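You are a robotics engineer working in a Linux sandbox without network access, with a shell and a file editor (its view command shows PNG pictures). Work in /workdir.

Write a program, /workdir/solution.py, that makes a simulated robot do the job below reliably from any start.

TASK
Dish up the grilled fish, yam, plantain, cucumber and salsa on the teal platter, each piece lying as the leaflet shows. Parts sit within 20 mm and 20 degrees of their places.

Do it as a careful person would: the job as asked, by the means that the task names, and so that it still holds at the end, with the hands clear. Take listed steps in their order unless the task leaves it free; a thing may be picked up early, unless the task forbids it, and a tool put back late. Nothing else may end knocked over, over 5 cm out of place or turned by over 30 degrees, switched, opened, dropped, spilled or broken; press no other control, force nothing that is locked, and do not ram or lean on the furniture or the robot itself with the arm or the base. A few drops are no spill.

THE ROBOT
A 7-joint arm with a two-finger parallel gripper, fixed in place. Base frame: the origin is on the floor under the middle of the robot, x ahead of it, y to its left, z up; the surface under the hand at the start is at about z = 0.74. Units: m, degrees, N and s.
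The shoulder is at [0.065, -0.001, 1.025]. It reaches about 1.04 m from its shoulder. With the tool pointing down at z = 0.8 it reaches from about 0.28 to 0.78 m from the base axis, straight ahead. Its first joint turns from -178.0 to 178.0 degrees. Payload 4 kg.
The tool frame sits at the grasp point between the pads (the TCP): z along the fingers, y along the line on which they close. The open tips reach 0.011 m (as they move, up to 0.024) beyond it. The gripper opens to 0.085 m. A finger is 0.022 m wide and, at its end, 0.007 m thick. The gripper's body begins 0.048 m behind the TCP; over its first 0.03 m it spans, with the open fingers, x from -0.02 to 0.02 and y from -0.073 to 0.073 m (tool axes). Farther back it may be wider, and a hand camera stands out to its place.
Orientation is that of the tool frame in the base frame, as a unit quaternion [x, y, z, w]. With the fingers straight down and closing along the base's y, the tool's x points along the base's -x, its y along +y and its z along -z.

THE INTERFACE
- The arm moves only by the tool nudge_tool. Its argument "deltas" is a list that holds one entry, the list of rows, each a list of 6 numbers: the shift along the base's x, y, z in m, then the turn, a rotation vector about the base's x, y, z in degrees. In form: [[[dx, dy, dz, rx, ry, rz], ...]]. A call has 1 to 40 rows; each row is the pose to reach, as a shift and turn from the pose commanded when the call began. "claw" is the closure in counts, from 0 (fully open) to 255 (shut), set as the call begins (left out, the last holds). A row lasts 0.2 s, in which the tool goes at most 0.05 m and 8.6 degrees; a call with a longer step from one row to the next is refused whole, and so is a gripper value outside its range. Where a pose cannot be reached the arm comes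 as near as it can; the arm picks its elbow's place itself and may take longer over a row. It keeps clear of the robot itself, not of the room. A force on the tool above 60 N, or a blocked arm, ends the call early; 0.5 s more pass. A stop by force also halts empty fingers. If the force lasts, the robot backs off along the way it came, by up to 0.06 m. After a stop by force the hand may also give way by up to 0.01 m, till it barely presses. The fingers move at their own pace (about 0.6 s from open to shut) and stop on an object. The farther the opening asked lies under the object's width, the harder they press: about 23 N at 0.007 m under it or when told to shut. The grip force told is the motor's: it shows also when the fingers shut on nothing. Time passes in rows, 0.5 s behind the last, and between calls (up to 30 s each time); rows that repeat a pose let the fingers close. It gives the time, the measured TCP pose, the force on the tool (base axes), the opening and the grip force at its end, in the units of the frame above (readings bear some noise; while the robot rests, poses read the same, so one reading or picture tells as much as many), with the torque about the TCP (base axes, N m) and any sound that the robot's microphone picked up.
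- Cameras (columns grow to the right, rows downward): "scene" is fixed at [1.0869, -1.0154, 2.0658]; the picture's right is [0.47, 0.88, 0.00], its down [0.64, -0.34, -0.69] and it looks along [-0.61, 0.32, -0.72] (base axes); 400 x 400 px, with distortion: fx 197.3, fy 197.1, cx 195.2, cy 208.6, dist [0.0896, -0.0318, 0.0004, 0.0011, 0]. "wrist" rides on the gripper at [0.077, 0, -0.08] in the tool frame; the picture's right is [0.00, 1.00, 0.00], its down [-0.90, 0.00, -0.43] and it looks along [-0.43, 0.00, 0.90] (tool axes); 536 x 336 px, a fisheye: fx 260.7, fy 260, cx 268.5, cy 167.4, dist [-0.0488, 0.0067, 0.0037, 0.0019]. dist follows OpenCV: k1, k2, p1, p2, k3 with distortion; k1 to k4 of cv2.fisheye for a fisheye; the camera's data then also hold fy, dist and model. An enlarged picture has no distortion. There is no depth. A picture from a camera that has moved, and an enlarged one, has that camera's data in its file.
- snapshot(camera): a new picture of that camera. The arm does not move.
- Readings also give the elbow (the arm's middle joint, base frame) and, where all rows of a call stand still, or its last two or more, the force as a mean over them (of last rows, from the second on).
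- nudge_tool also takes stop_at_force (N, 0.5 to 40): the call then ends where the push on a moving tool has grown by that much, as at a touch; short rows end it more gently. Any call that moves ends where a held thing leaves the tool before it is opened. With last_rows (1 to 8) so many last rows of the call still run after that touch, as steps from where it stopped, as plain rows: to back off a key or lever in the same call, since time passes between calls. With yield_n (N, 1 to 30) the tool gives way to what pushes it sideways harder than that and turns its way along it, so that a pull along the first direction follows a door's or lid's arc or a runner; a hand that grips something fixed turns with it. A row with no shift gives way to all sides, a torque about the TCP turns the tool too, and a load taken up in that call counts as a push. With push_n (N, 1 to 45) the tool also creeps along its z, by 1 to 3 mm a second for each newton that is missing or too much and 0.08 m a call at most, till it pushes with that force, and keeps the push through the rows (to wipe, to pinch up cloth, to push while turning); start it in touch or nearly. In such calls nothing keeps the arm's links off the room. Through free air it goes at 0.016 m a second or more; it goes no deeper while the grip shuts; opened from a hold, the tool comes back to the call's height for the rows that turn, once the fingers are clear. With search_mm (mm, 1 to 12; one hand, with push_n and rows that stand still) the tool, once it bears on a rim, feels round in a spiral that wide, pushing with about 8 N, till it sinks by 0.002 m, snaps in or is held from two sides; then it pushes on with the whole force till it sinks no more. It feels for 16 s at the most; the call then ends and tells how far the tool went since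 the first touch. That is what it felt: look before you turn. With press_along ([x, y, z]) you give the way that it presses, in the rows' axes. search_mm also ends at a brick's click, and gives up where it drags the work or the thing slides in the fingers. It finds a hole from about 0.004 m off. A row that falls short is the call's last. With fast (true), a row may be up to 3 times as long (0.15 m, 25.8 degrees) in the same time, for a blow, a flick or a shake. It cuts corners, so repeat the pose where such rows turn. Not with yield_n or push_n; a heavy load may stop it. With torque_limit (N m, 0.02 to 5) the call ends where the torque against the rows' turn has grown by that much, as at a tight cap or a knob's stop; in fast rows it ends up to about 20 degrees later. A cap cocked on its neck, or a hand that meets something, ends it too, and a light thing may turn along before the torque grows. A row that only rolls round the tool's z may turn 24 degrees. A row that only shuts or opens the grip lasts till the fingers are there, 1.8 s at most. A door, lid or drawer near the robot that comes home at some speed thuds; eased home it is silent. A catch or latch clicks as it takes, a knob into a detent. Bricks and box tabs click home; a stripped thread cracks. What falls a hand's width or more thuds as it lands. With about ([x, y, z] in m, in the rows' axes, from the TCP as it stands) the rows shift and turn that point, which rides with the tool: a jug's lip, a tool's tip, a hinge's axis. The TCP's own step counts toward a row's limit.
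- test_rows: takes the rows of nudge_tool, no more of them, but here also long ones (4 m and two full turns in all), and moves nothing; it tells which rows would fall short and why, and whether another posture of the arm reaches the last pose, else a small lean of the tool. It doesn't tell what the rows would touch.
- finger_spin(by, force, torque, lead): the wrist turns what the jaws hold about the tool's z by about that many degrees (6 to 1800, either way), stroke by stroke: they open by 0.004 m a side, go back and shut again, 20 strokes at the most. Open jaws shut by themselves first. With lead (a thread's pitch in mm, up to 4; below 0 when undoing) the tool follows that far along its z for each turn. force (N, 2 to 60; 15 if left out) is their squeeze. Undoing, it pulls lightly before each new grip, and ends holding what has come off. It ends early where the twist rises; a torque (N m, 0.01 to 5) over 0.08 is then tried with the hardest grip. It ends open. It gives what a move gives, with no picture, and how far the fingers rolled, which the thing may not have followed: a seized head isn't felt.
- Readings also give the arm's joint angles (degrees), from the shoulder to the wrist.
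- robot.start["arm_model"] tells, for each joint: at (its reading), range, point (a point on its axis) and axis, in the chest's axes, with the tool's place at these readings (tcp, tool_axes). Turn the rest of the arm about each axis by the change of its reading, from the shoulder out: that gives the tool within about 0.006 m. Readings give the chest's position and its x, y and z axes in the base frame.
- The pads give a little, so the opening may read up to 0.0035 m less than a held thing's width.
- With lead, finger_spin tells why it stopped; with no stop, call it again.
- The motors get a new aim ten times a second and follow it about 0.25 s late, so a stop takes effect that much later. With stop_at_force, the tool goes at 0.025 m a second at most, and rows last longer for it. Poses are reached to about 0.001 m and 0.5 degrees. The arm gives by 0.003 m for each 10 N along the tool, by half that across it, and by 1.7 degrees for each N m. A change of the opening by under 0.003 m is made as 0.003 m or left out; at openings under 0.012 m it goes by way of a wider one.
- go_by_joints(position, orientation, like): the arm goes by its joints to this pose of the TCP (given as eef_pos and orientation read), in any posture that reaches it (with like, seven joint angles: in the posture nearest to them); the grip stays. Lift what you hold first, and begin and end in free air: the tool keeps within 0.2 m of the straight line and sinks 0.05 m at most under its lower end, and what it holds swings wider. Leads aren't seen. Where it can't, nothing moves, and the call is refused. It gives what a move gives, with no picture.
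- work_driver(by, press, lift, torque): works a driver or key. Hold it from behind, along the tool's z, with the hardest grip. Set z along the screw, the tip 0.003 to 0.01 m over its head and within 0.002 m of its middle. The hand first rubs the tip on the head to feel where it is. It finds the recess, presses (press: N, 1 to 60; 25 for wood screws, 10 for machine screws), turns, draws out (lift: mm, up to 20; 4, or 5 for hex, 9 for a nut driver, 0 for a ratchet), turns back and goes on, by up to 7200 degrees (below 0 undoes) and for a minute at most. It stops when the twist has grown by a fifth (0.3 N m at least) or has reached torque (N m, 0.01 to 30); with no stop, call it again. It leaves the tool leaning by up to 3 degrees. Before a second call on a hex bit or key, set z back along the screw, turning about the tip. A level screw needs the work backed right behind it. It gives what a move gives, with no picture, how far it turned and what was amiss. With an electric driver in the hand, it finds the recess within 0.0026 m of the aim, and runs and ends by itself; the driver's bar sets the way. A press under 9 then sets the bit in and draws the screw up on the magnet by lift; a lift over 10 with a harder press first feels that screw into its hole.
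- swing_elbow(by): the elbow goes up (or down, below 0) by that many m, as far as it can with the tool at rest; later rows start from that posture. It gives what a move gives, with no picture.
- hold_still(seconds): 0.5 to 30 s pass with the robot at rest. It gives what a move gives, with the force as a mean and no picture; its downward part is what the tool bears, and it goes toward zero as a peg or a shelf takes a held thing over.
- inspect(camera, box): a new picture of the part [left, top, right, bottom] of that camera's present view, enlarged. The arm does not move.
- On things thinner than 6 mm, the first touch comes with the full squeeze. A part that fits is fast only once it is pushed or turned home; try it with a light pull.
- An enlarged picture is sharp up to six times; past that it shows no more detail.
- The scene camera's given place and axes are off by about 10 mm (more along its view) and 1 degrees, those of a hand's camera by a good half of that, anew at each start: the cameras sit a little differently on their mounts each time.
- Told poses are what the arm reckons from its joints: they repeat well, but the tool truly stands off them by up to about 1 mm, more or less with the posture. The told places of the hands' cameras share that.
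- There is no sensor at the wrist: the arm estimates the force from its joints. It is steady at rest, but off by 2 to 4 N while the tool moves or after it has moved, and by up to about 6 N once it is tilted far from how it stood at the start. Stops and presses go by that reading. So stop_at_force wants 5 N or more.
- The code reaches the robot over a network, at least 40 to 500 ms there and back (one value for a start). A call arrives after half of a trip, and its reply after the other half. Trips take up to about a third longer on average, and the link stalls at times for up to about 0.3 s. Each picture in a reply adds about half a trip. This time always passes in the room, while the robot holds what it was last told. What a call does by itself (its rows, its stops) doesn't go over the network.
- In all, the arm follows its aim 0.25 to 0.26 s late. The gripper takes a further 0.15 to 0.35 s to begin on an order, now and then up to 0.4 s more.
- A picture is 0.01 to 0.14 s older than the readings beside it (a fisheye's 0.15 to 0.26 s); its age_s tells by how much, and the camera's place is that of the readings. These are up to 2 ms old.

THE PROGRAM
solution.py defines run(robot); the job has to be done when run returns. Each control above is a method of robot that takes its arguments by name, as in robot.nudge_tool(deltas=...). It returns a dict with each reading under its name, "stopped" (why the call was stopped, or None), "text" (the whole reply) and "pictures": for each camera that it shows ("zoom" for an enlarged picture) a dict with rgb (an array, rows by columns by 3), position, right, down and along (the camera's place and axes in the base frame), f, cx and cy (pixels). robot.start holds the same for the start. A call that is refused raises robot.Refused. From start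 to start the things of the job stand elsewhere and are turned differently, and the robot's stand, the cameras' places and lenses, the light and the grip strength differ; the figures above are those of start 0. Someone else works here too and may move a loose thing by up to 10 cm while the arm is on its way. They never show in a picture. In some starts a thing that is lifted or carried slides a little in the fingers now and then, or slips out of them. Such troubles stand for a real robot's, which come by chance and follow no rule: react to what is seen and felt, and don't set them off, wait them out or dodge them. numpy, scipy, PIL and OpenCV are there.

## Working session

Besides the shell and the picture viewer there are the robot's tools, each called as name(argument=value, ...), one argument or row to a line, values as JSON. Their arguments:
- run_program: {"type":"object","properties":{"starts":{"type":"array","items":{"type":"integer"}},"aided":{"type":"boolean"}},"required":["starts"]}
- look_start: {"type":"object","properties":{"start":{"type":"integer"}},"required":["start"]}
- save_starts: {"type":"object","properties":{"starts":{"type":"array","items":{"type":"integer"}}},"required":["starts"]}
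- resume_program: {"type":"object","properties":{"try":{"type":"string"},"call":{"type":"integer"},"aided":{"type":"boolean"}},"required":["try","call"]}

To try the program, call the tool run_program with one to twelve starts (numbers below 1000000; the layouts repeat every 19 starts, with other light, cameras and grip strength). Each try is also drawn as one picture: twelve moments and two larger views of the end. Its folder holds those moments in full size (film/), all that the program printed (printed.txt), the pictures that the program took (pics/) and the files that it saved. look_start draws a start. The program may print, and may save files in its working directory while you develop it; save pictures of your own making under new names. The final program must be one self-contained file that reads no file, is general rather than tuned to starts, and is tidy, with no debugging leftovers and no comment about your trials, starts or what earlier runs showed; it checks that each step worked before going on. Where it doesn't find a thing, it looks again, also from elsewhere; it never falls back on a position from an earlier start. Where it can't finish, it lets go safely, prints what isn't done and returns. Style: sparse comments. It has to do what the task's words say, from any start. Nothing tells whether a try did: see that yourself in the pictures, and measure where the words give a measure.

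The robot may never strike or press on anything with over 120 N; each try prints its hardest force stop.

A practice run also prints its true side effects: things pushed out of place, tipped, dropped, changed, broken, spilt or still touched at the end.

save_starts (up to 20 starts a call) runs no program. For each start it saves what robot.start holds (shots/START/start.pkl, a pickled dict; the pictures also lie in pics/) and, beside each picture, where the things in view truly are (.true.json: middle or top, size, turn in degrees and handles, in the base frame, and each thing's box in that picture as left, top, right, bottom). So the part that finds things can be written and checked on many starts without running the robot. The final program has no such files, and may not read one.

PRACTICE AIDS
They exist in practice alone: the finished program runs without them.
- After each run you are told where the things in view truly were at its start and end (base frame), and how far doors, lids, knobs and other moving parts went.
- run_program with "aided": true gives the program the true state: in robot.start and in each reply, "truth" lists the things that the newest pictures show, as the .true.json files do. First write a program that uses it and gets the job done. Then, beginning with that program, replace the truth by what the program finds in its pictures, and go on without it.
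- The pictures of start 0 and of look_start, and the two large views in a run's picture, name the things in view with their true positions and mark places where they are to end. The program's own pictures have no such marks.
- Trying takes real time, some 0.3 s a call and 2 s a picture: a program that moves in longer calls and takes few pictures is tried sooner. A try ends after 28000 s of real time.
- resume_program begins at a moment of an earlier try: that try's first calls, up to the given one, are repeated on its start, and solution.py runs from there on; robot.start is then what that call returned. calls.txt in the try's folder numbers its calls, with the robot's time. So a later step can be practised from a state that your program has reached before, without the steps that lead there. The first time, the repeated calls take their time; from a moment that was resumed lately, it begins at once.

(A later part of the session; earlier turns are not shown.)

View /workdir/tmp/w0.png

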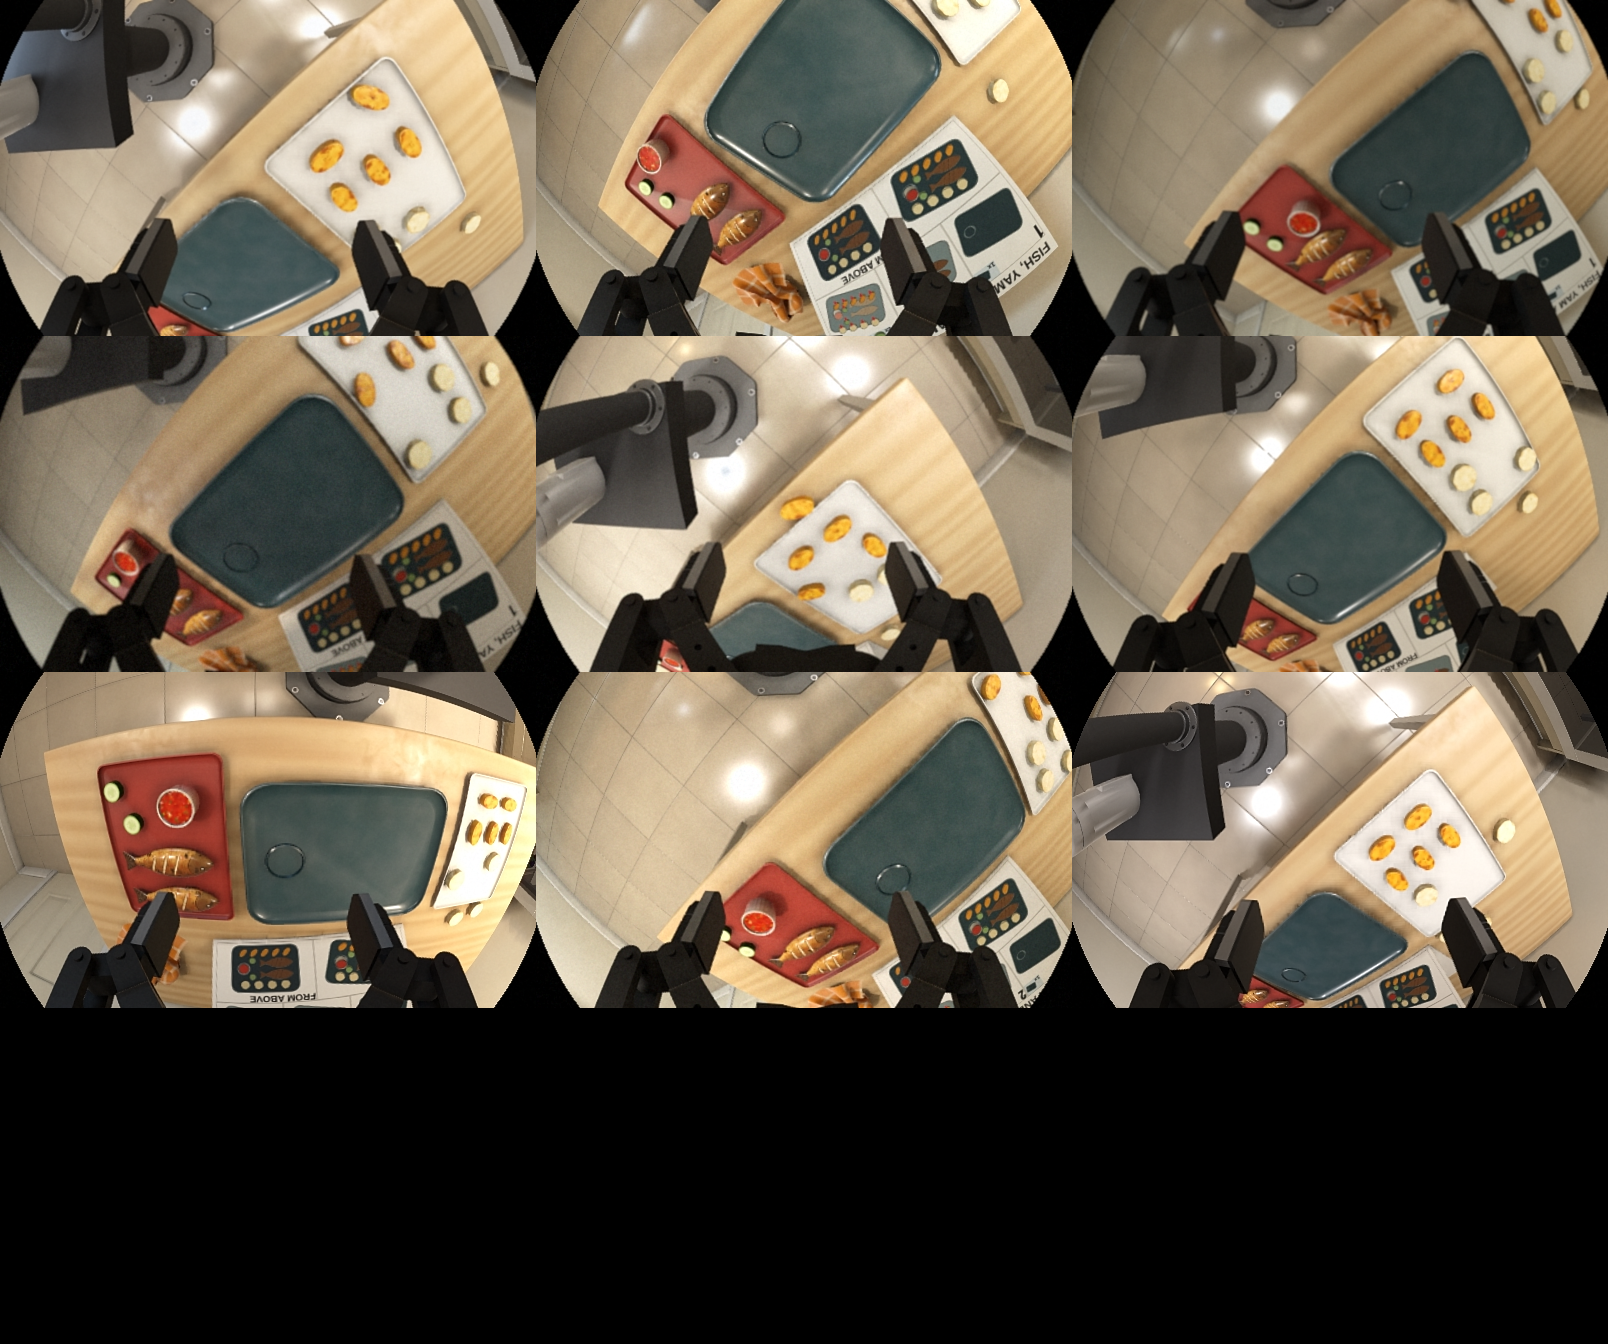

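View /workdir/tmp/w1.png

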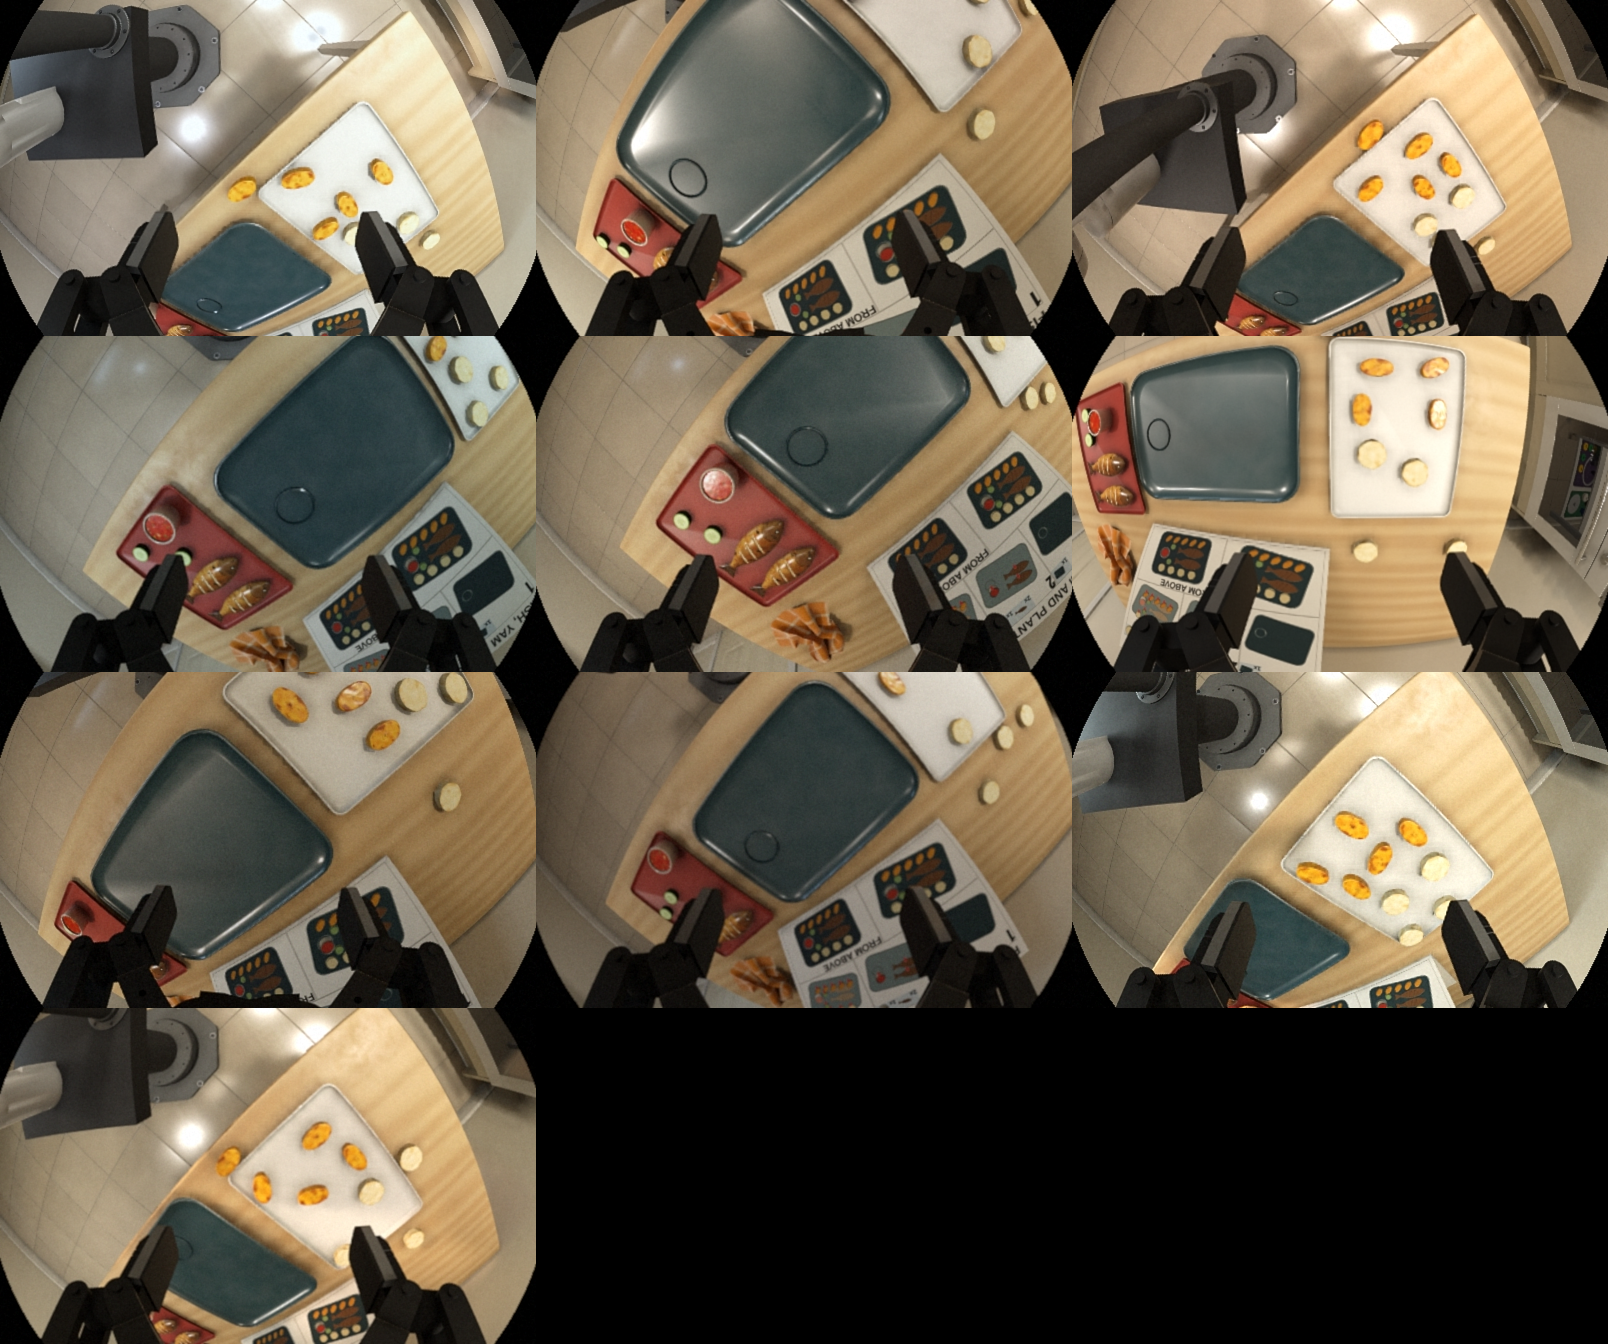

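View /workdir/tmp/s.png

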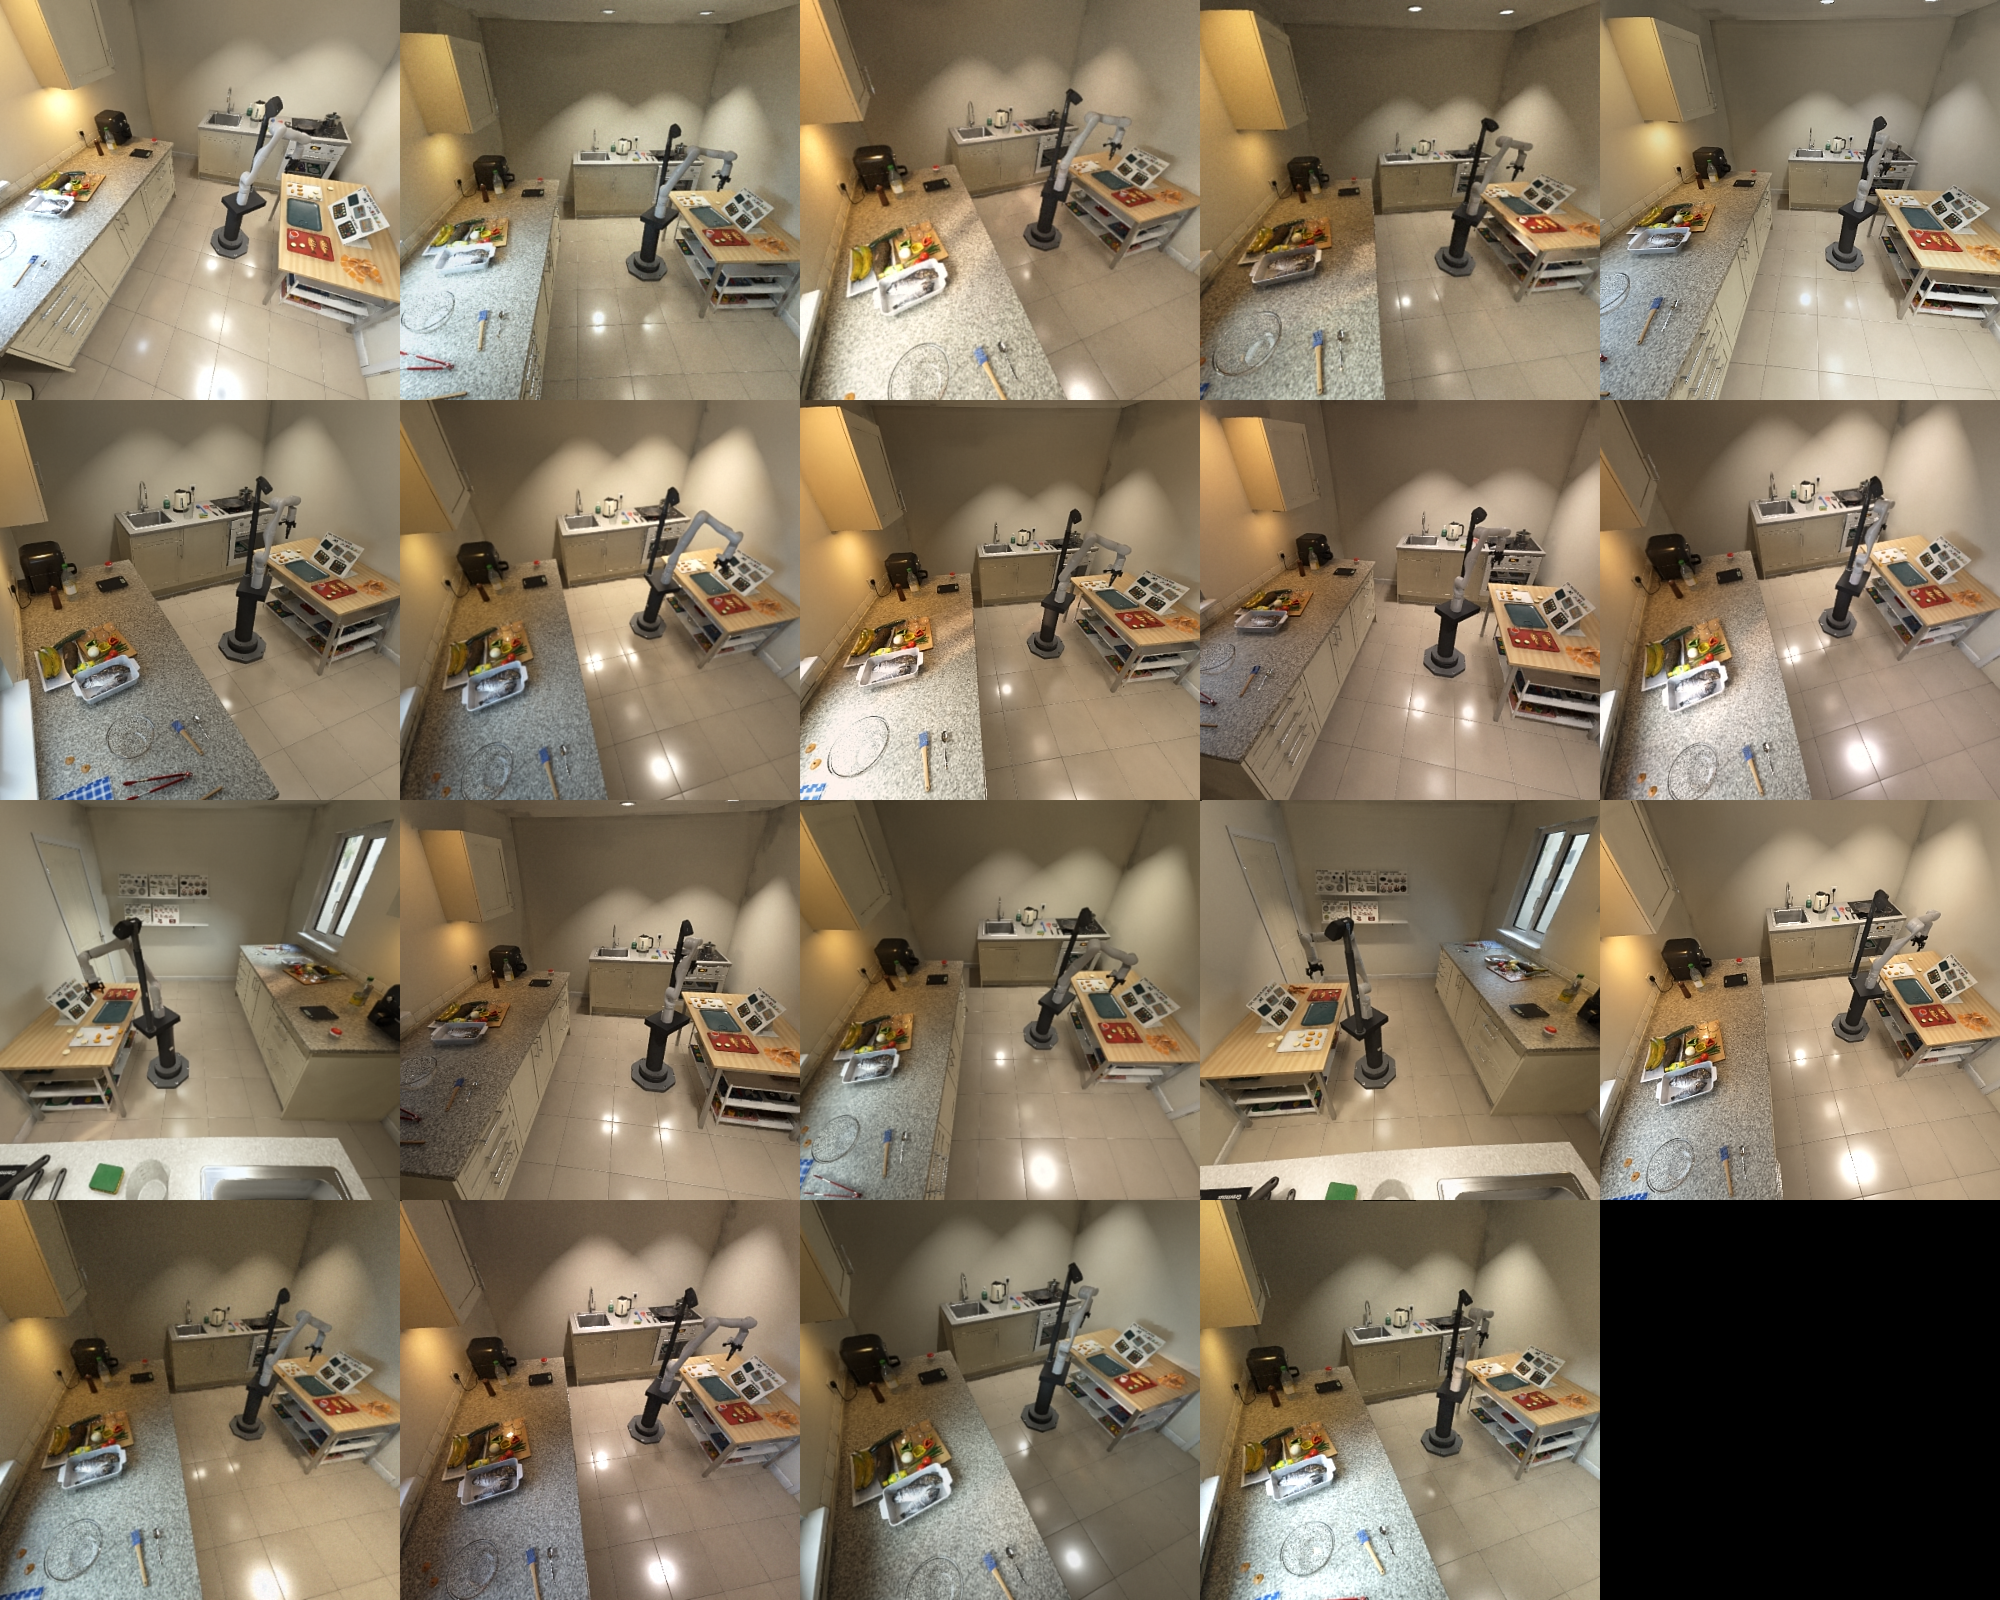

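```bash
cd /workdir; cat > solution.py <<'E'
import numpy as np, pickle, cv2
from scipy.spatial.transform import Rotation as Rot

def down(yaw, pitch=0):
    return Rot.from_euler('z', yaw, degrees=True) * Rot.from_euler('y', 180 - pitch, degrees=True)

class A:
    def __init__(s, robot):
        s.r = robot; s.p = np.array(robot.start['eef_pos']); s.R = Rot.from_quat(robot.start['orientation']); s.last = robot.start
    def go(s, p, R, **k):
        p = np.array(p, float); d = p - s.p; w = (R * s.R.inv()).as_rotvec(degrees=True)
        n = int(max(np.ceil(np.linalg.norm(d) / .04), np.ceil(np.linalg.norm(w) / 8), 1))
        rows = [list(np.r_[d, w] * (i + 1) / n) for i in range(n)]
        s.last = s.r.nudge_tool(deltas=[rows], **k); s.p, s.R = p, R
        print(s.last['text'], list(s.last['pictures']), p)
        return s.last

def run(robot):
    a = A(robot)
    a.go([0.42, 0.22, 1.05], down(45))
    a.go([0.50, 0.29, 0.98], down(45, 25))
    r = robot.snapshot(camera='wrist'); print(r['text'])
    for box in ([100, 0, 436, 230], [100, 30, 280, 150], [256, 30, 436, 150], [100, 120, 280, 240], [256, 120, 436, 240]):
        r = robot.inspect(camera='wrist', box=box); print(r['text']); print({k: (v.shape if k == 'rgb' else v) for k, v in r['pictures']['zoom'].items()})
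    print(robot.test_rows(deltas=[[[0.3, 0, -0.2, 0, 0, 0], [0.5, 0, -0.2, 0, 0, 0]]]))
E
```

```text
(no output)
```

run_program(
  starts=[1],
  aided=true,
)

```text
start 1: the program ran to its end; ended at 7 s after 9 calls; force stops 0; side effects: none; picture: runs/003_start1/film.png
truly, at the start (base frame, m): teal platter middle [0.43, 0.302, 0.749], turned -37.0 degrees; grilled fish middle [0.719, 0.13, 0.755], turned -45.0 degrees; grilled fish middle [0.662, 0.073, 0.755], turned -45.0 degrees; yam slice middle [0.221, 0.583, 0.753], turned -82.0 degrees; yam slice middle [0.398, 0.651, 0.749], turned -119.0 degrees; yam slice middle [0.121, 0.676, 0.749], turned -125.0 degrees; yam slice middle [0.261, 0.507, 0.753], turned -31.0 degrees; plantain slice middle [0.113, 0.536, 0.752], turned 45.0 degrees; plantain slice middle [0.17, 0.498, 0.752], turned -42.0 degrees; plantain slice middle [0.201, 0.448, 0.752], turned 45.0 degrees; plantain slice middle [0.077, 0.46, 0.752], turned -125.0 degrees; plantain slice middle [0.136, 0.415, 0.752], turned -45.0 degrees; cucumber slice middle [0.646, -0.014, 0.752], turned -45.0 degrees; cucumber slice middle [0.615, -0.061, 0.752], turned 97.0 degrees; salsa pot middle [0.537, -0.009, 0.765], turned -22.0 degrees; fish platter leaflet middle [0.676, 0.461, 0.873], turned -46.0 degrees
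truly, at the end (base frame, m): teal platter middle [0.43, 0.302, 0.749], turned -37.0 degrees; grilled fish middle [0.719, 0.13, 0.755], turned -45.0 degrees; grilled fish middle [0.662, 0.073, 0.755], turned -45.0 degrees; yam slice middle [0.221, 0.583, 0.753], turned -82.0 degrees; yam slice middle [0.398, 0.651, 0.749], turned -119.0 degrees; yam slice middle [0.121, 0.676, 0.749], turned -125.0 degrees; yam slice middle [0.261, 0.507, 0.753], turned -31.0 degrees; plantain slice middle [0.17, 0.498, 0.752], turned -42.0 degrees; plantain slice middle [0.201, 0.448, 0.752], turned 45.0 degrees; cucumber slice middle [0.646, -0.014, 0.752], turned -45.0 degrees; salsa pot middle [0.537, -0.009, 0.765], turned -22.0 degrees; fish platter leaflet middle [0.676, 0.461, 0.873], turned -46.0 degrees; red tray middle [0.645, 0.055, 0.746], turned -45.0 degrees
ition': array([0.4272, 0.2184, 1.0197]), 'right': array([-0.7052,  0.709 ,  0.0017]), 'down': array([0.4533, 0.4491, 0.77  ]), 'along': array([ 0.5451,  0.5438, -0.6381]), 'f': 631.8, 'cx': 31.0, 'cy': 228.2, 'age_s': 0.213, 'rgb': (536, 536, 3)}
{'stopped': None, 'text': 'would fall short: row 1, 2 (row 1: joint 7 at its end (1 is at the shoulder); short by 0.03 m and 0.0 degrees; no clear posture reaches the last pose from here)', 'would fall short': 'row 1, 2 (row 1: joint 7 at its end (1 is at the shoulder); short by 0.03 m and 0.0 degrees; no clear posture reaches the last pose from here)', 'truth': [{'name': 'teal platter', 'centre': [0.43, 0.302, 0.749], 'size': [0.36, 0.27, 0.018], 'yaw': -37.0, 'tilt': 0, 'foot_top_z': [0.74, 0.758]}, {'name': 'grilled fish', 'centre': [0.719, 0.13, 0.755], 'size': [0.175, 0.057, 0.023], 'yaw': -45.0, 'tilt': 0, 'foot_top_z': [0.744, 0.767]}, {'name': 'grilled fish', 'centre':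 [0.662, 0.073, 0.755], 'size': [0.175, 0.057, 0.023], 'yaw': -45.0, 'tilt': 0, 'foot_top_z': [0.744, 0.767]}, {'name': 'yam slice', 'centre': [0.221, 0.583, 0.753], 'size': [0.047, 0.047, 0.018], 'yaw': -82.0, 'tilt': 0, 'foot_top_z': [0.744, 0.762]}, {'name': 'yam slice', 'centre': [0.398, 0.651, 0.749], 'size': [0.047, 0.047, 0.018], 'yaw': -119.0, 'tilt': 0, 'foot_top_z': [0.74, 0.758]}, {'name': 'yam slice', 'centre': [0.121, 0.676, 0.749], 'size': [0.047, 0.047, 0.018], 'yaw': -125.0, 'tilt': 0, 'foot_top_z': [0.74, 0.758]}, {'name': 'yam slice', 'centre': [0.261, 0.507, 0.753], 'size': [0.047, 0.047, 0.018], 'yaw': -31.0, 'tilt': 0, 'foot_top_z': [0.744, 0.762]}, {'name': 'plantain slice', 'centre': [0.17, 0.498, 0.752], 'size': [0.052, 0.029, 0.017], 'yaw': -42.0, 'tilt': 0, 'foot_top_z': [0.744, 0.761]}, {'name': 'plantain slice', 'centre': [0.201, 0.448, 0.752], 'size': [0.052, 0.029, 0.017], 'yaw': 45.0, 'tilt': 0, 'foot_top_z': [0.744, 0.761]}, {'name': 'cucumber slice', 'centre': [0.646, -0.014, 0.752], 'size': [0.034, 0.034, 0.016], 'yaw': -45.0, 'tilt': 0, 'foot_top_z': [0.744, 0.76]}, {'name': 'salsa pot', 'centre': [0.537, -0.009, 0.765], 'size': [0.058, 0.058, 0.042], 'yaw': -22.0, 'tilt': 0, 'foot_top_z': [0.744, 0.786]}, {'name': 'fish platter leaflet', 'centre': [0.676, 0.461, 0.873], 'size': [0.42, 0.193, 0.265], 'yaw': -46.0, 'tilt': 0, 'foot_top_z': [0.74, 1.005]}, {'name': 'red tray', 'centre': [0.645, 0.055, 0.746], 'size': [0.225, 0.31, 0.013], 'yaw': -45.0, 'tilt': 0, 'foot_top_z': [0.74, 0.753]}], 'pictures': {}}
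```

```bash
cd /workdir/runs/003_start1; ls -R .; cat calls.txt; cut -c1-300 printed.txt | head -70
```

```text
.:
calls.txt
film
film.png
pics
printed.txt
solution.py

./film:
00_0s.png
01_0s.png
02_0s.png
03_5s.png
04_5s.png
05_5s.png
06_5s.png
07_5s.png
08_5s.png
09_7s.png
10_7s.png
11_7s.png

./pics:
000_scene.json
000_scene.png
000_wrist.json
000_wrist.png
003_wrist.json
003_wrist.png
004_zoom.json
004_zoom.png
005_zoom.json
005_zoom.png
007_zoom.json
007_zoom.png
008_zoom.json
008_zoom.png
009_zoom.json
009_zoom.png
1 2.2 s nudge_tool
2 3.8 s nudge_tool
3 4.2 s snapshot
4 4.7 s inspect
5 5.2 s inspect
6 5.7 s inspect
7 6.2 s inspect
8 6.8 s inspect
9 7.3 s test_rows
time: 2.2
eef_pos: [0.4204, 0.2197, 1.0496]
orientation: [-0.381, 0.925, -0.002, 0.001]
ft_force: [-0.4, 1.7, 1.5]
ft_torque: [-0.28, 0.04, 0.08]
gripper_width: 0.0851
gripper_force: 0.0
joint angles: [-4.5, 23.9, -53.5, 85.7, 19.5, 80.0, 174.9]
elbow: [0.225, -0.0209, 1.411]
joints allow a turn about the tool's z of: [360.0, -40.0]
chest position: [-0.0, 0.0, 1.0248]
chest axes: [[1.0, 0.0, 0.0], [0.0, 1.0, 0.0], [0.0, 0.0, 1.0]] [] [0.42 0.22 1.05]
time: 3.8
eef_pos: [0.5, 0.291, 0.9804]
orientation: [-0.373, 0.903, 0.083, 0.197]
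ft_force: [-0.4, -0.7, 0.5]
ft_torque: [0.09, -0.14, 0.11]
gripper_width: 0.0851
gripper_force: 0.1
joint angles: [-12.1, 31.7, -62.6, 101.4, 39.8, 42.5, 159.4]
elbow: [0.2699, -0.0539, 1.386]
joints allow a turn about the tool's z of: [360.0, -40.0]
chest position: [-0.0, 0.0, 1.0248]
chest axes: [[1.0, 0.0, 0.0], [0.0, 1.0, 0.0], [0.0, 0.0, 1.0]] [] [0.5  0.29 0.98]
taken
1.05 times; it has an f, cx and cy of its own
{'position': array([0.4272, 0.2183, 1.0197]), 'right': array([-0.7053,  0.709 ,  0.0015]), 'down': array([0.4532, 0.4492, 0.7701]), 'along': array([ 0.5452,  0.5438, -0.638 ]), 'f': 274.8, 'cx': 269.1, 'cy': 361.1, 'age_s': 0.24, 'rgb': (536, 536, 3)}
2.16 times; it has an f, cx and cy of its own
{'position': array([0.4272, 0.2184, 1.0198]), 'right': array([-0.7052,  0.709 ,  0.0016]), 'down': array([0.4532, 0.4491, 0.7701]), 'along': array([ 0.5452,  0.5438, -0.638 ]), 'f': 564.0, 'cx': 507.9, 'cy': 494.5, 'age_s': 0.215, 'rgb': (536, 536, 3)}
2.17 times; it has an f, cx and cy of its own
{'position': array([0.4272, 0.2184, 1.0197]), 'right': array([-0.7052,  0.709 ,  0.0017]), 'down': array([0.4533, 0.4491, 0.77  ]), 'along': array([ 0.5451,  0.5438, -0.6381]), 'f': 565.8, 'cx': 30.5, 'cy': 494.6, 'age_s': 0.236, 'rgb': (536, 536, 3)}
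2.42 times; it has an f, cx and cy of its own
{'position': array([0.4272, 0.2184, 1.0197]), 'right': array([-0.7052,  0.709 ,  0.0017]), 'down': array([0.4533, 0.4491, 0.77  ]), 'along': array([ 0.5451,  0.5438, -0.6381]), 'f': 629.8, 'cx': 507.3, 'cy': 228.1, 'age_s': 0.238, 'rgb': (536, 536, 3)}
2.42 times; it has an f, cx and cy of its own
{'position': array([0.4272, 0.2184, 1.0197]), 'right': array([-0.7052,  0.709 ,  0.0017]), 'down': array([0.4533, 0.4491, 0.77  ]), 'along': array([ 0.5451,  0.5438, -0.6381]), 'f': 631.8, 'cx': 31.0, 'cy': 228.2, 'age_s': 0.213, 'rgb': (536, 536, 3)}
{'stopped': None, 'text': 'would fall short: row 1, 2 (row 1: joint 7 at its end (1 is at the shoulder); short by 0.03 m and 0.0 degrees; no clear posture reaches the last pose from here)', 'would fall short': 'row 1, 2 (row 1: joint 7 at its end (1 is at the shoulder); short by 0.03 m and 0.0 degre
```

View /workdir/runs/003_start1/film.png

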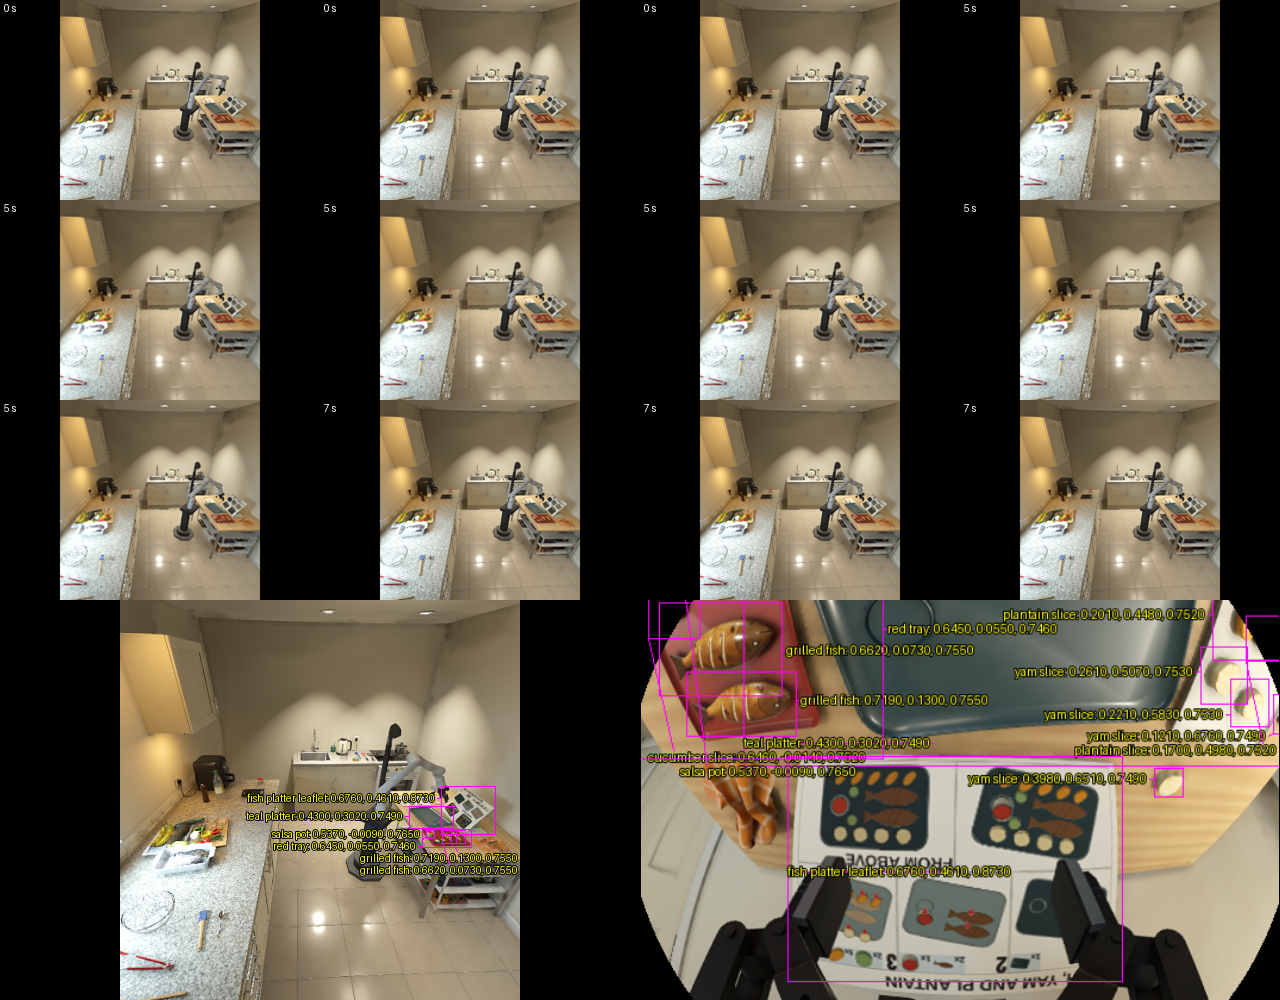

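```bash
cd /workdir; python3 - <<'E'
s=open('solution.py').read()
s=s[:s.index('def run')]+'''
def run(robot):
    a = A(robot)
    a.go([0.42, 0.22, 1.05], down(45))
    a.go([0.52, 0.30, 1.07], down(45, 42))
    r = robot.snapshot(camera='wrist')
    n=0
    for box in ([130, 30, 406, 270], [150, 50, 280, 160], [256, 50, 400, 160], [150, 140, 280, 250], [256, 140, 400, 250]):
        r = robot.inspect(camera='wrist', box=box); n+=1
        cv2.imwrite(f'z{n}.png', r['pictures']['zoom']['rgb'][::-1,::-1,::-1])
'''
open('solution.py','w').write(s)
E
```

```text
(no output)
```

run_program(
  starts=[1],
)

```text
start 1: the program ran to its end; ended at 8 s after 8 calls; force stops 0; side effects: none; picture: runs/004_start1/film.png
truly, at the start (base frame, m): teal platter middle [0.43, 0.302, 0.749], turned -37.0 degrees; grilled fish middle [0.719, 0.13, 0.755], turned -45.0 degrees; grilled fish middle [0.662, 0.073, 0.755], turned -45.0 degrees; yam slice middle [0.221, 0.583, 0.753], turned -82.0 degrees; yam slice middle [0.398, 0.651, 0.749], turned -119.0 degrees; yam slice middle [0.121, 0.676, 0.749], turned -125.0 degrees; yam slice middle [0.261, 0.507, 0.753], turned -31.0 degrees; plantain slice middle [0.113, 0.536, 0.752], turned 45.0 degrees; plantain slice middle [0.17, 0.498, 0.752], turned -42.0 degrees; plantain slice middle [0.201, 0.448, 0.752], turned 45.0 degrees; plantain slice middle [0.077, 0.46, 0.752], turned -125.0 degrees; plantain slice middle [0.136, 0.415, 0.752], turned -45.0 degrees; cucumber slice middle [0.646, -0.014, 0.752], turned -45.0 degrees; cucumber slice middle [0.615, -0.061, 0.752], turned 97.0 degrees; salsa pot middle [0.537, -0.009, 0.765], turned -22.0 degrees; fish platter leaflet middle [0.676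, 0.461, 0.873], turned -46.0 degrees
truly, at the end (base frame, m): teal platter middle [0.43, 0.302, 0.749], turned -37.0 degrees; grilled fish middle [0.719, 0.13, 0.755], turned -45.0 degrees; grilled fish middle [0.662, 0.073, 0.755], turned -45.0 degrees; yam slice middle [0.221, 0.583, 0.753], turned -82.0 degrees; yam slice middle [0.398, 0.651, 0.749], turned -119.0 degrees; yam slice middle [0.261, 0.507, 0.753], turned -31.0 degrees; salsa pot middle [0.537, -0.009, 0.765], turned -22.0 degrees; fish platter leaflet middle [0.676, 0.461, 0.873], turned -46.0 degrees; red tray middle [0.645, 0.055, 0.746], turned -45.0 degrees
time: 2.2
eef_pos: [0.4204, 0.2197, 1.0496]
orientation: [-0.381, 0.925, -0.002, 0.001]
ft_force: [-0.4, 1.7, 1.5]
ft_torque: [-0.28, 0.04, 0.08]
gripper_width: 0.0851
gripper_force: 0.0
joint angles: [-4.5, 23.9, -53.5, 85.7, 19.5, 80.0, 174.9]
elbow: [0.225, -0.0209, 1.411]
joints allow a turn about the tool's z of: [360.0, -40.0]
chest position: [-0.0, 0.0, 1.0248]
chest axes: [[1.0, 0.0, 0.0], [0.0, 1.0, 0.0], [0.0, 0.0, 1.0]] [] [0.42 0.22 1.05]
time: 4.2
eef_pos: [0.5198, 0.3001, 1.0702]
orientation: [-0.356, 0.863, 0.139, 0.33]
ft_force: [0.3, -2.0, -0.5]
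ft_torque: [0.3, -0.25, 0.16]
gripper_width: 0.0851
gripper_force: 0.1
joint angles: [-27.4, 23.8, -72.4, 105.6, 35.6, 27.4, 164.0]
elbow: [0.2009, -0.0839, 1.412]
joints allow a turn about the tool's z of: [360.0, -40.0]
chest position: [-0.0, 0.0, 1.0248]
chest axes: [[1.0, 0.0, 0.0], [0.0, 1.0, 0.0], [0.0, 0.0, 1.0]] [] [0.52 0.3  1.07]
```

```bash
cd /workdir/runs/004_start1; ls; python3 -c "
from PIL import Image
W=Image.new('RGB',(536*3,536*2))
for i,p in zip([1,5,4,3,2],[(0,0),(1,0),(2,0),(1,1),(2,1)]): W.paste(Image.open(f'z{i}.png'),(p[0]*536,p[1]*536))
W.paste(Image.open('pics/003_wrist.png'),(0,536))
W.save('/workdir/tmp/l.png')"
```

```text
calls.txt
film
film.png
pics
printed.txt
solution.py
z1.png
z2.png
z3.png
z4.png
z5.png
```

View /workdir/tmp/l.png

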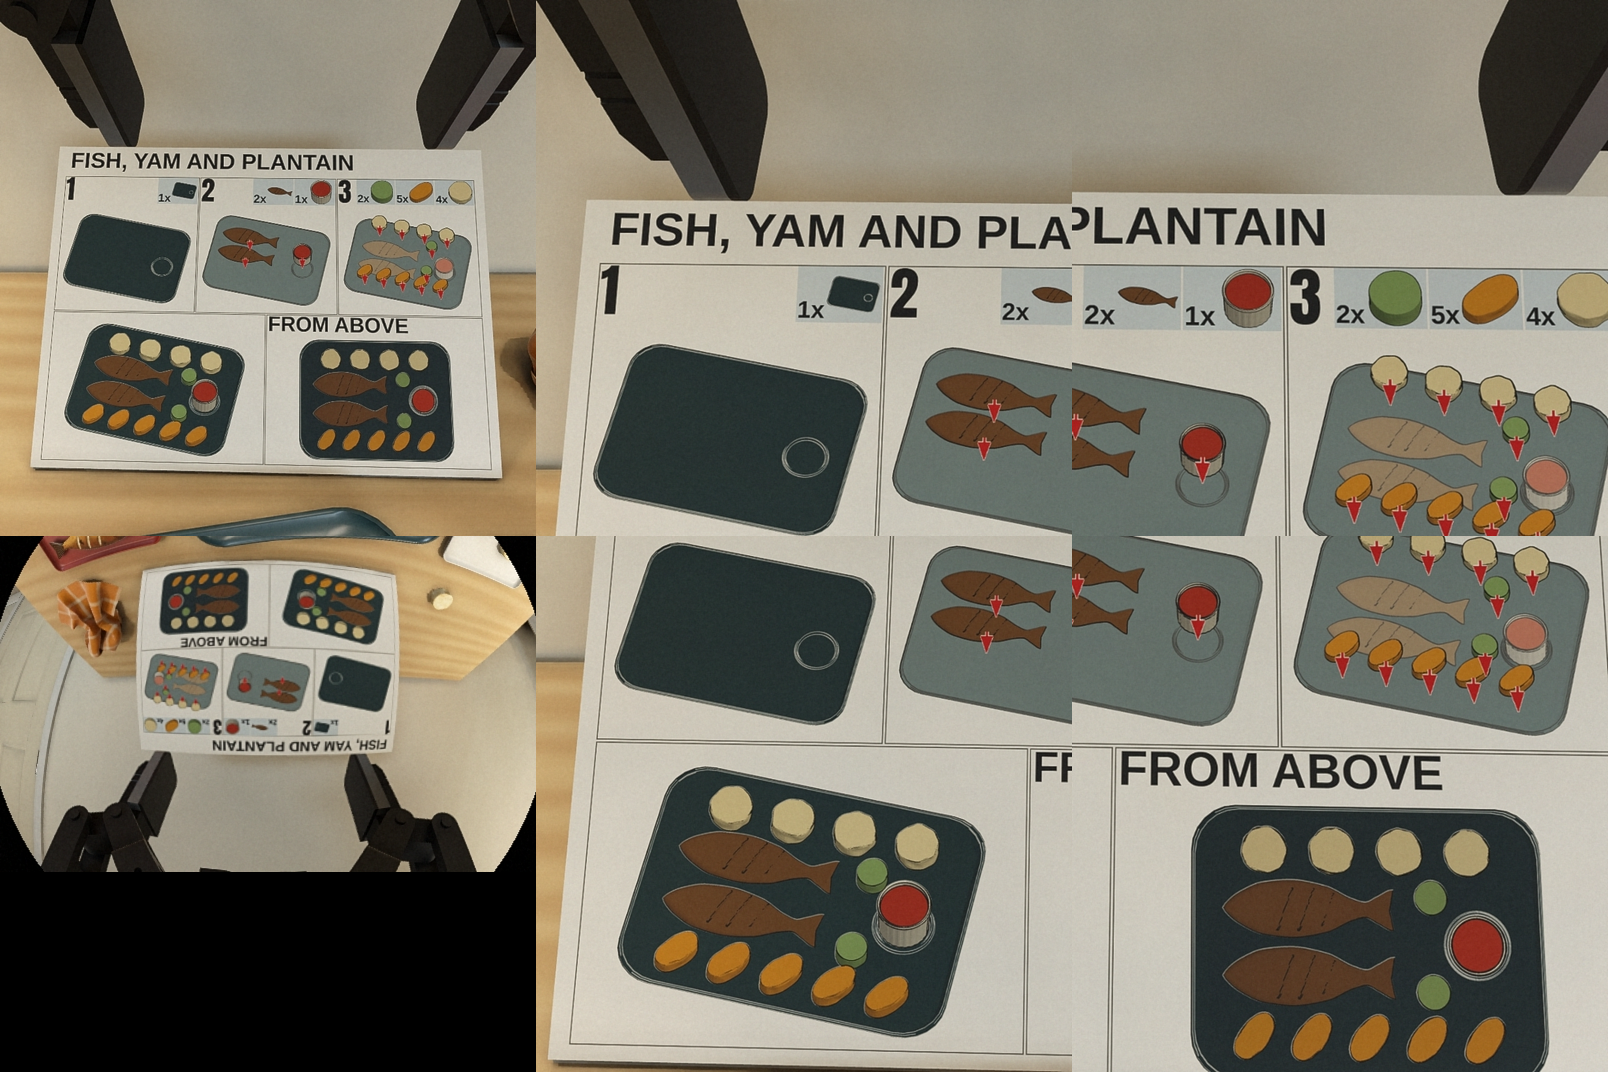

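```bash
cd /workdir; cat > tmp/c.py <<'E'
import json,pickle,numpy as np
from scipy.spatial.transform import Rotation as Rot
np.set_printoptions(precision=3,suppress=True,linewidth=200)
for s in range(19):
    d=pickle.load(open(f'shots/{s}/start.pkl','rb'))
    w=d['pictures']['wrist']; R=Rot.from_quat(d['orientation']).as_matrix()
    T=json.load(open(f'shots/{s}/pics/000_wrist.true.json'))['things']
    rr={}
    for t in T:
        r=np.hypot(t['centre'][0]-.06,t['centre'][1]); rr.setdefault(t['name'][:4],[]).append(r)
    print(s,R.T@(w['position']-d['eef_pos']),R.T@w['along'],w['f'],w['cx'],w['cy'],{k:(round(float(min(v)),2),round(float(max(v)),2)) for k,v in rr.items() if k in('yam ','plan','gril','cucu')}, d['arm_model']['point'][1])
E
python3 tmp/c.py
```

```text
0 [ 0.077 -0.001 -0.08 ] [-0.431  0.001  0.902] 260.7 268.5 167.4 {'gril': (0.66, 0.73), 'yam ': (0.72, 0.9), 'plan': (0.53, 0.65), 'cucu': (0.58, 0.58)} [0.0653, -0.0008, 0.0]
1 [ 0.077  0.001 -0.08 ] [-0.43   0.001  0.903] 260.7 268.5 167.4 {'gril': (0.61, 0.67), 'yam ': (0.55, 0.73), 'plan': (0.42, 0.54), 'cucu': (0.56, 0.59)} [0.0623, -0.0048, 0.0]
2 [ 0.076 -0.001 -0.079] [-0.432 -0.001  0.902] 260.7 268.5 167.4 {'gril': (0.69, 0.76), 'yam ': (0.62, 0.8), 'plan': (0.42, 0.62), 'cucu': (0.61, 0.66)} [0.0603, -0.0054, 0.0]
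3 [ 0.076  0.001 -0.08 ] [-0.43   0.     0.903] 260.7 268.5 167.4 {'gril': (0.59, 0.66), 'yam ': (0.68, 0.82), 'plan': (0.52, 0.64), 'cucu': (0.5, 0.5)} [0.0647, -0.0026, 0.0]
4 [ 0.076 -0.001 -0.077] [-0.431  0.001  0.903] 260.7 268.5 167.4 {'gril': (0.68, 0.74), 'yam ': (0.57, 0.73), 'plan': (0.41, 0.55), 'cucu': (0.63, 0.64)} [0.0654, 0.0004, 0.0]
5 [ 0.078 -0.001 -0.079] [-0.431  0.001  0.902] 260.7 268.5 167.4 {'gril': (0.66, 0.73), 'yam ': (0.65, 0.84), 'plan': (0.53, 0.65)} [0.065, -0.0019, 0.0]
6 [ 0.076 -0.001 -0.08 ] [-0.431  0.     0.902] 260.7 268.5 167.4 {'gril': (0.62, 0.68), 'yam ': (0.47, 0.62), 'plan': (0.32, 0.43), 'cucu': (0.61, 0.62)} [0.0561, -0.0037, 0.0]
7 [ 0.078  0.    -0.079] [-0.43   0.001  0.903] 260.7 268.5 167.4 {'gril': (0.72, 0.78), 'yam ': (0.62, 0.74), 'plan': (0.46, 0.59), 'cucu': (0.68, 0.72)} [0.0586, -0.0052, 0.0]
8 [ 0.077  0.001 -0.08 ] [-0.43  -0.     0.903] 260.7 268.5 167.4 {'gril': (0.66, 0.73), 'yam ': (0.65, 0.85), 'plan': (0.53, 0.65)} [0.0654, 0.0002, 0.0]
9 [ 0.078 -0.001 -0.079] [-0.429 -0.001  0.903] 260.7 268.5 167.4 {'gril': (0.69, 0.76), 'yam ': (0.63, 0.83), 'plan': (0.41, 0.62)} [0.0654, -0.0003, 0.0]
10 [ 0.076 -0.001 -0.079] [-0.431 -0.002  0.902] 260.7 268.5 167.4 {'gril': (0.61, 0.67), 'yam ': (0.61, 0.73), 'plan': (0.36, 0.54), 'cucu': (0.57, 0.58)} [0.0637, -0.0039, 0.0]
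11 [ 0.077  0.001 -0.08 ] [-0.429  0.001  0.903] 260.7 268.5 167.4 {'gril': (0.55, 0.62), 'yam ': (0.59, 0.78), 'plan': (0.47, 0.61)} [0.0654, 0.0, 0.0]
12 [ 0.076  0.    -0.079] [-0.43   0.     0.903] 260.7 268.5 167.4 {'gril': (0.64, 0.7), 'yam ': (0.52, 0.64), 'plan': (0.4, 0.51), 'cucu': (0.58, 0.59)} [0.0596, -0.0054, 0.0]
13 [ 0.076 -0.001 -0.079] [-0.432 -0.002  0.902] 260.7 268.5 167.4 {'gril': (0.61, 0.67), 'yam ': (0.54, 0.74), 'plan': (0.42, 0.54), 'cucu': (0.55, 0.57)} [0.0593, -0.0053, 0.0]
14 [ 0.076  0.001 -0.079] [-0.429 -0.     0.903] 260.7 268.5 167.4 {'gril': (0.62, 0.68), 'yam ': (0.45, 0.7), 'plan': (0.23, 0.43), 'cucu': (0.59, 0.62)} [0.0575, -0.0047, 0.0]
15 [ 0.076  0.001 -0.08 ] [-0.43  -0.001  0.903] 260.7 268.5 167.4 {'gril': (0.67, 0.73), 'yam ': (0.49, 0.68), 'plan': (0.3, 0.53), 'cucu': (0.63, 0.63)} [0.0635, -0.0041, 0.0]
16 [ 0.077 -0.001 -0.079] [-0.43  -0.001  0.903] 260.7 268.5 167.4 {'gril': (0.67, 0.73), 'yam ': (0.65, 0.79), 'plan': (0.41, 0.55), 'cucu': (0.63, 0.69)} [0.0634, -0.0042, 0.0]
17 [ 0.078 -0.    -0.08 ] [-0.429  0.001  0.903] 260.7 268.5 167.4 {'gril': (0.72, 0.78), 'yam ': (0.62, 0.72), 'plan': (0.48, 0.59)} [0.0653, -0.0011, 0.0]
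18 [ 0.078 -0.001 -0.08 ] [-0.429 -0.     0.903] 260.7 268.5 167.4 {'gril': (0.71, 0.78), 'yam ': (0.65, 0.82), 'plan': (0.41, 0.59)} [0.0652, -0.0012, 0.0]
```

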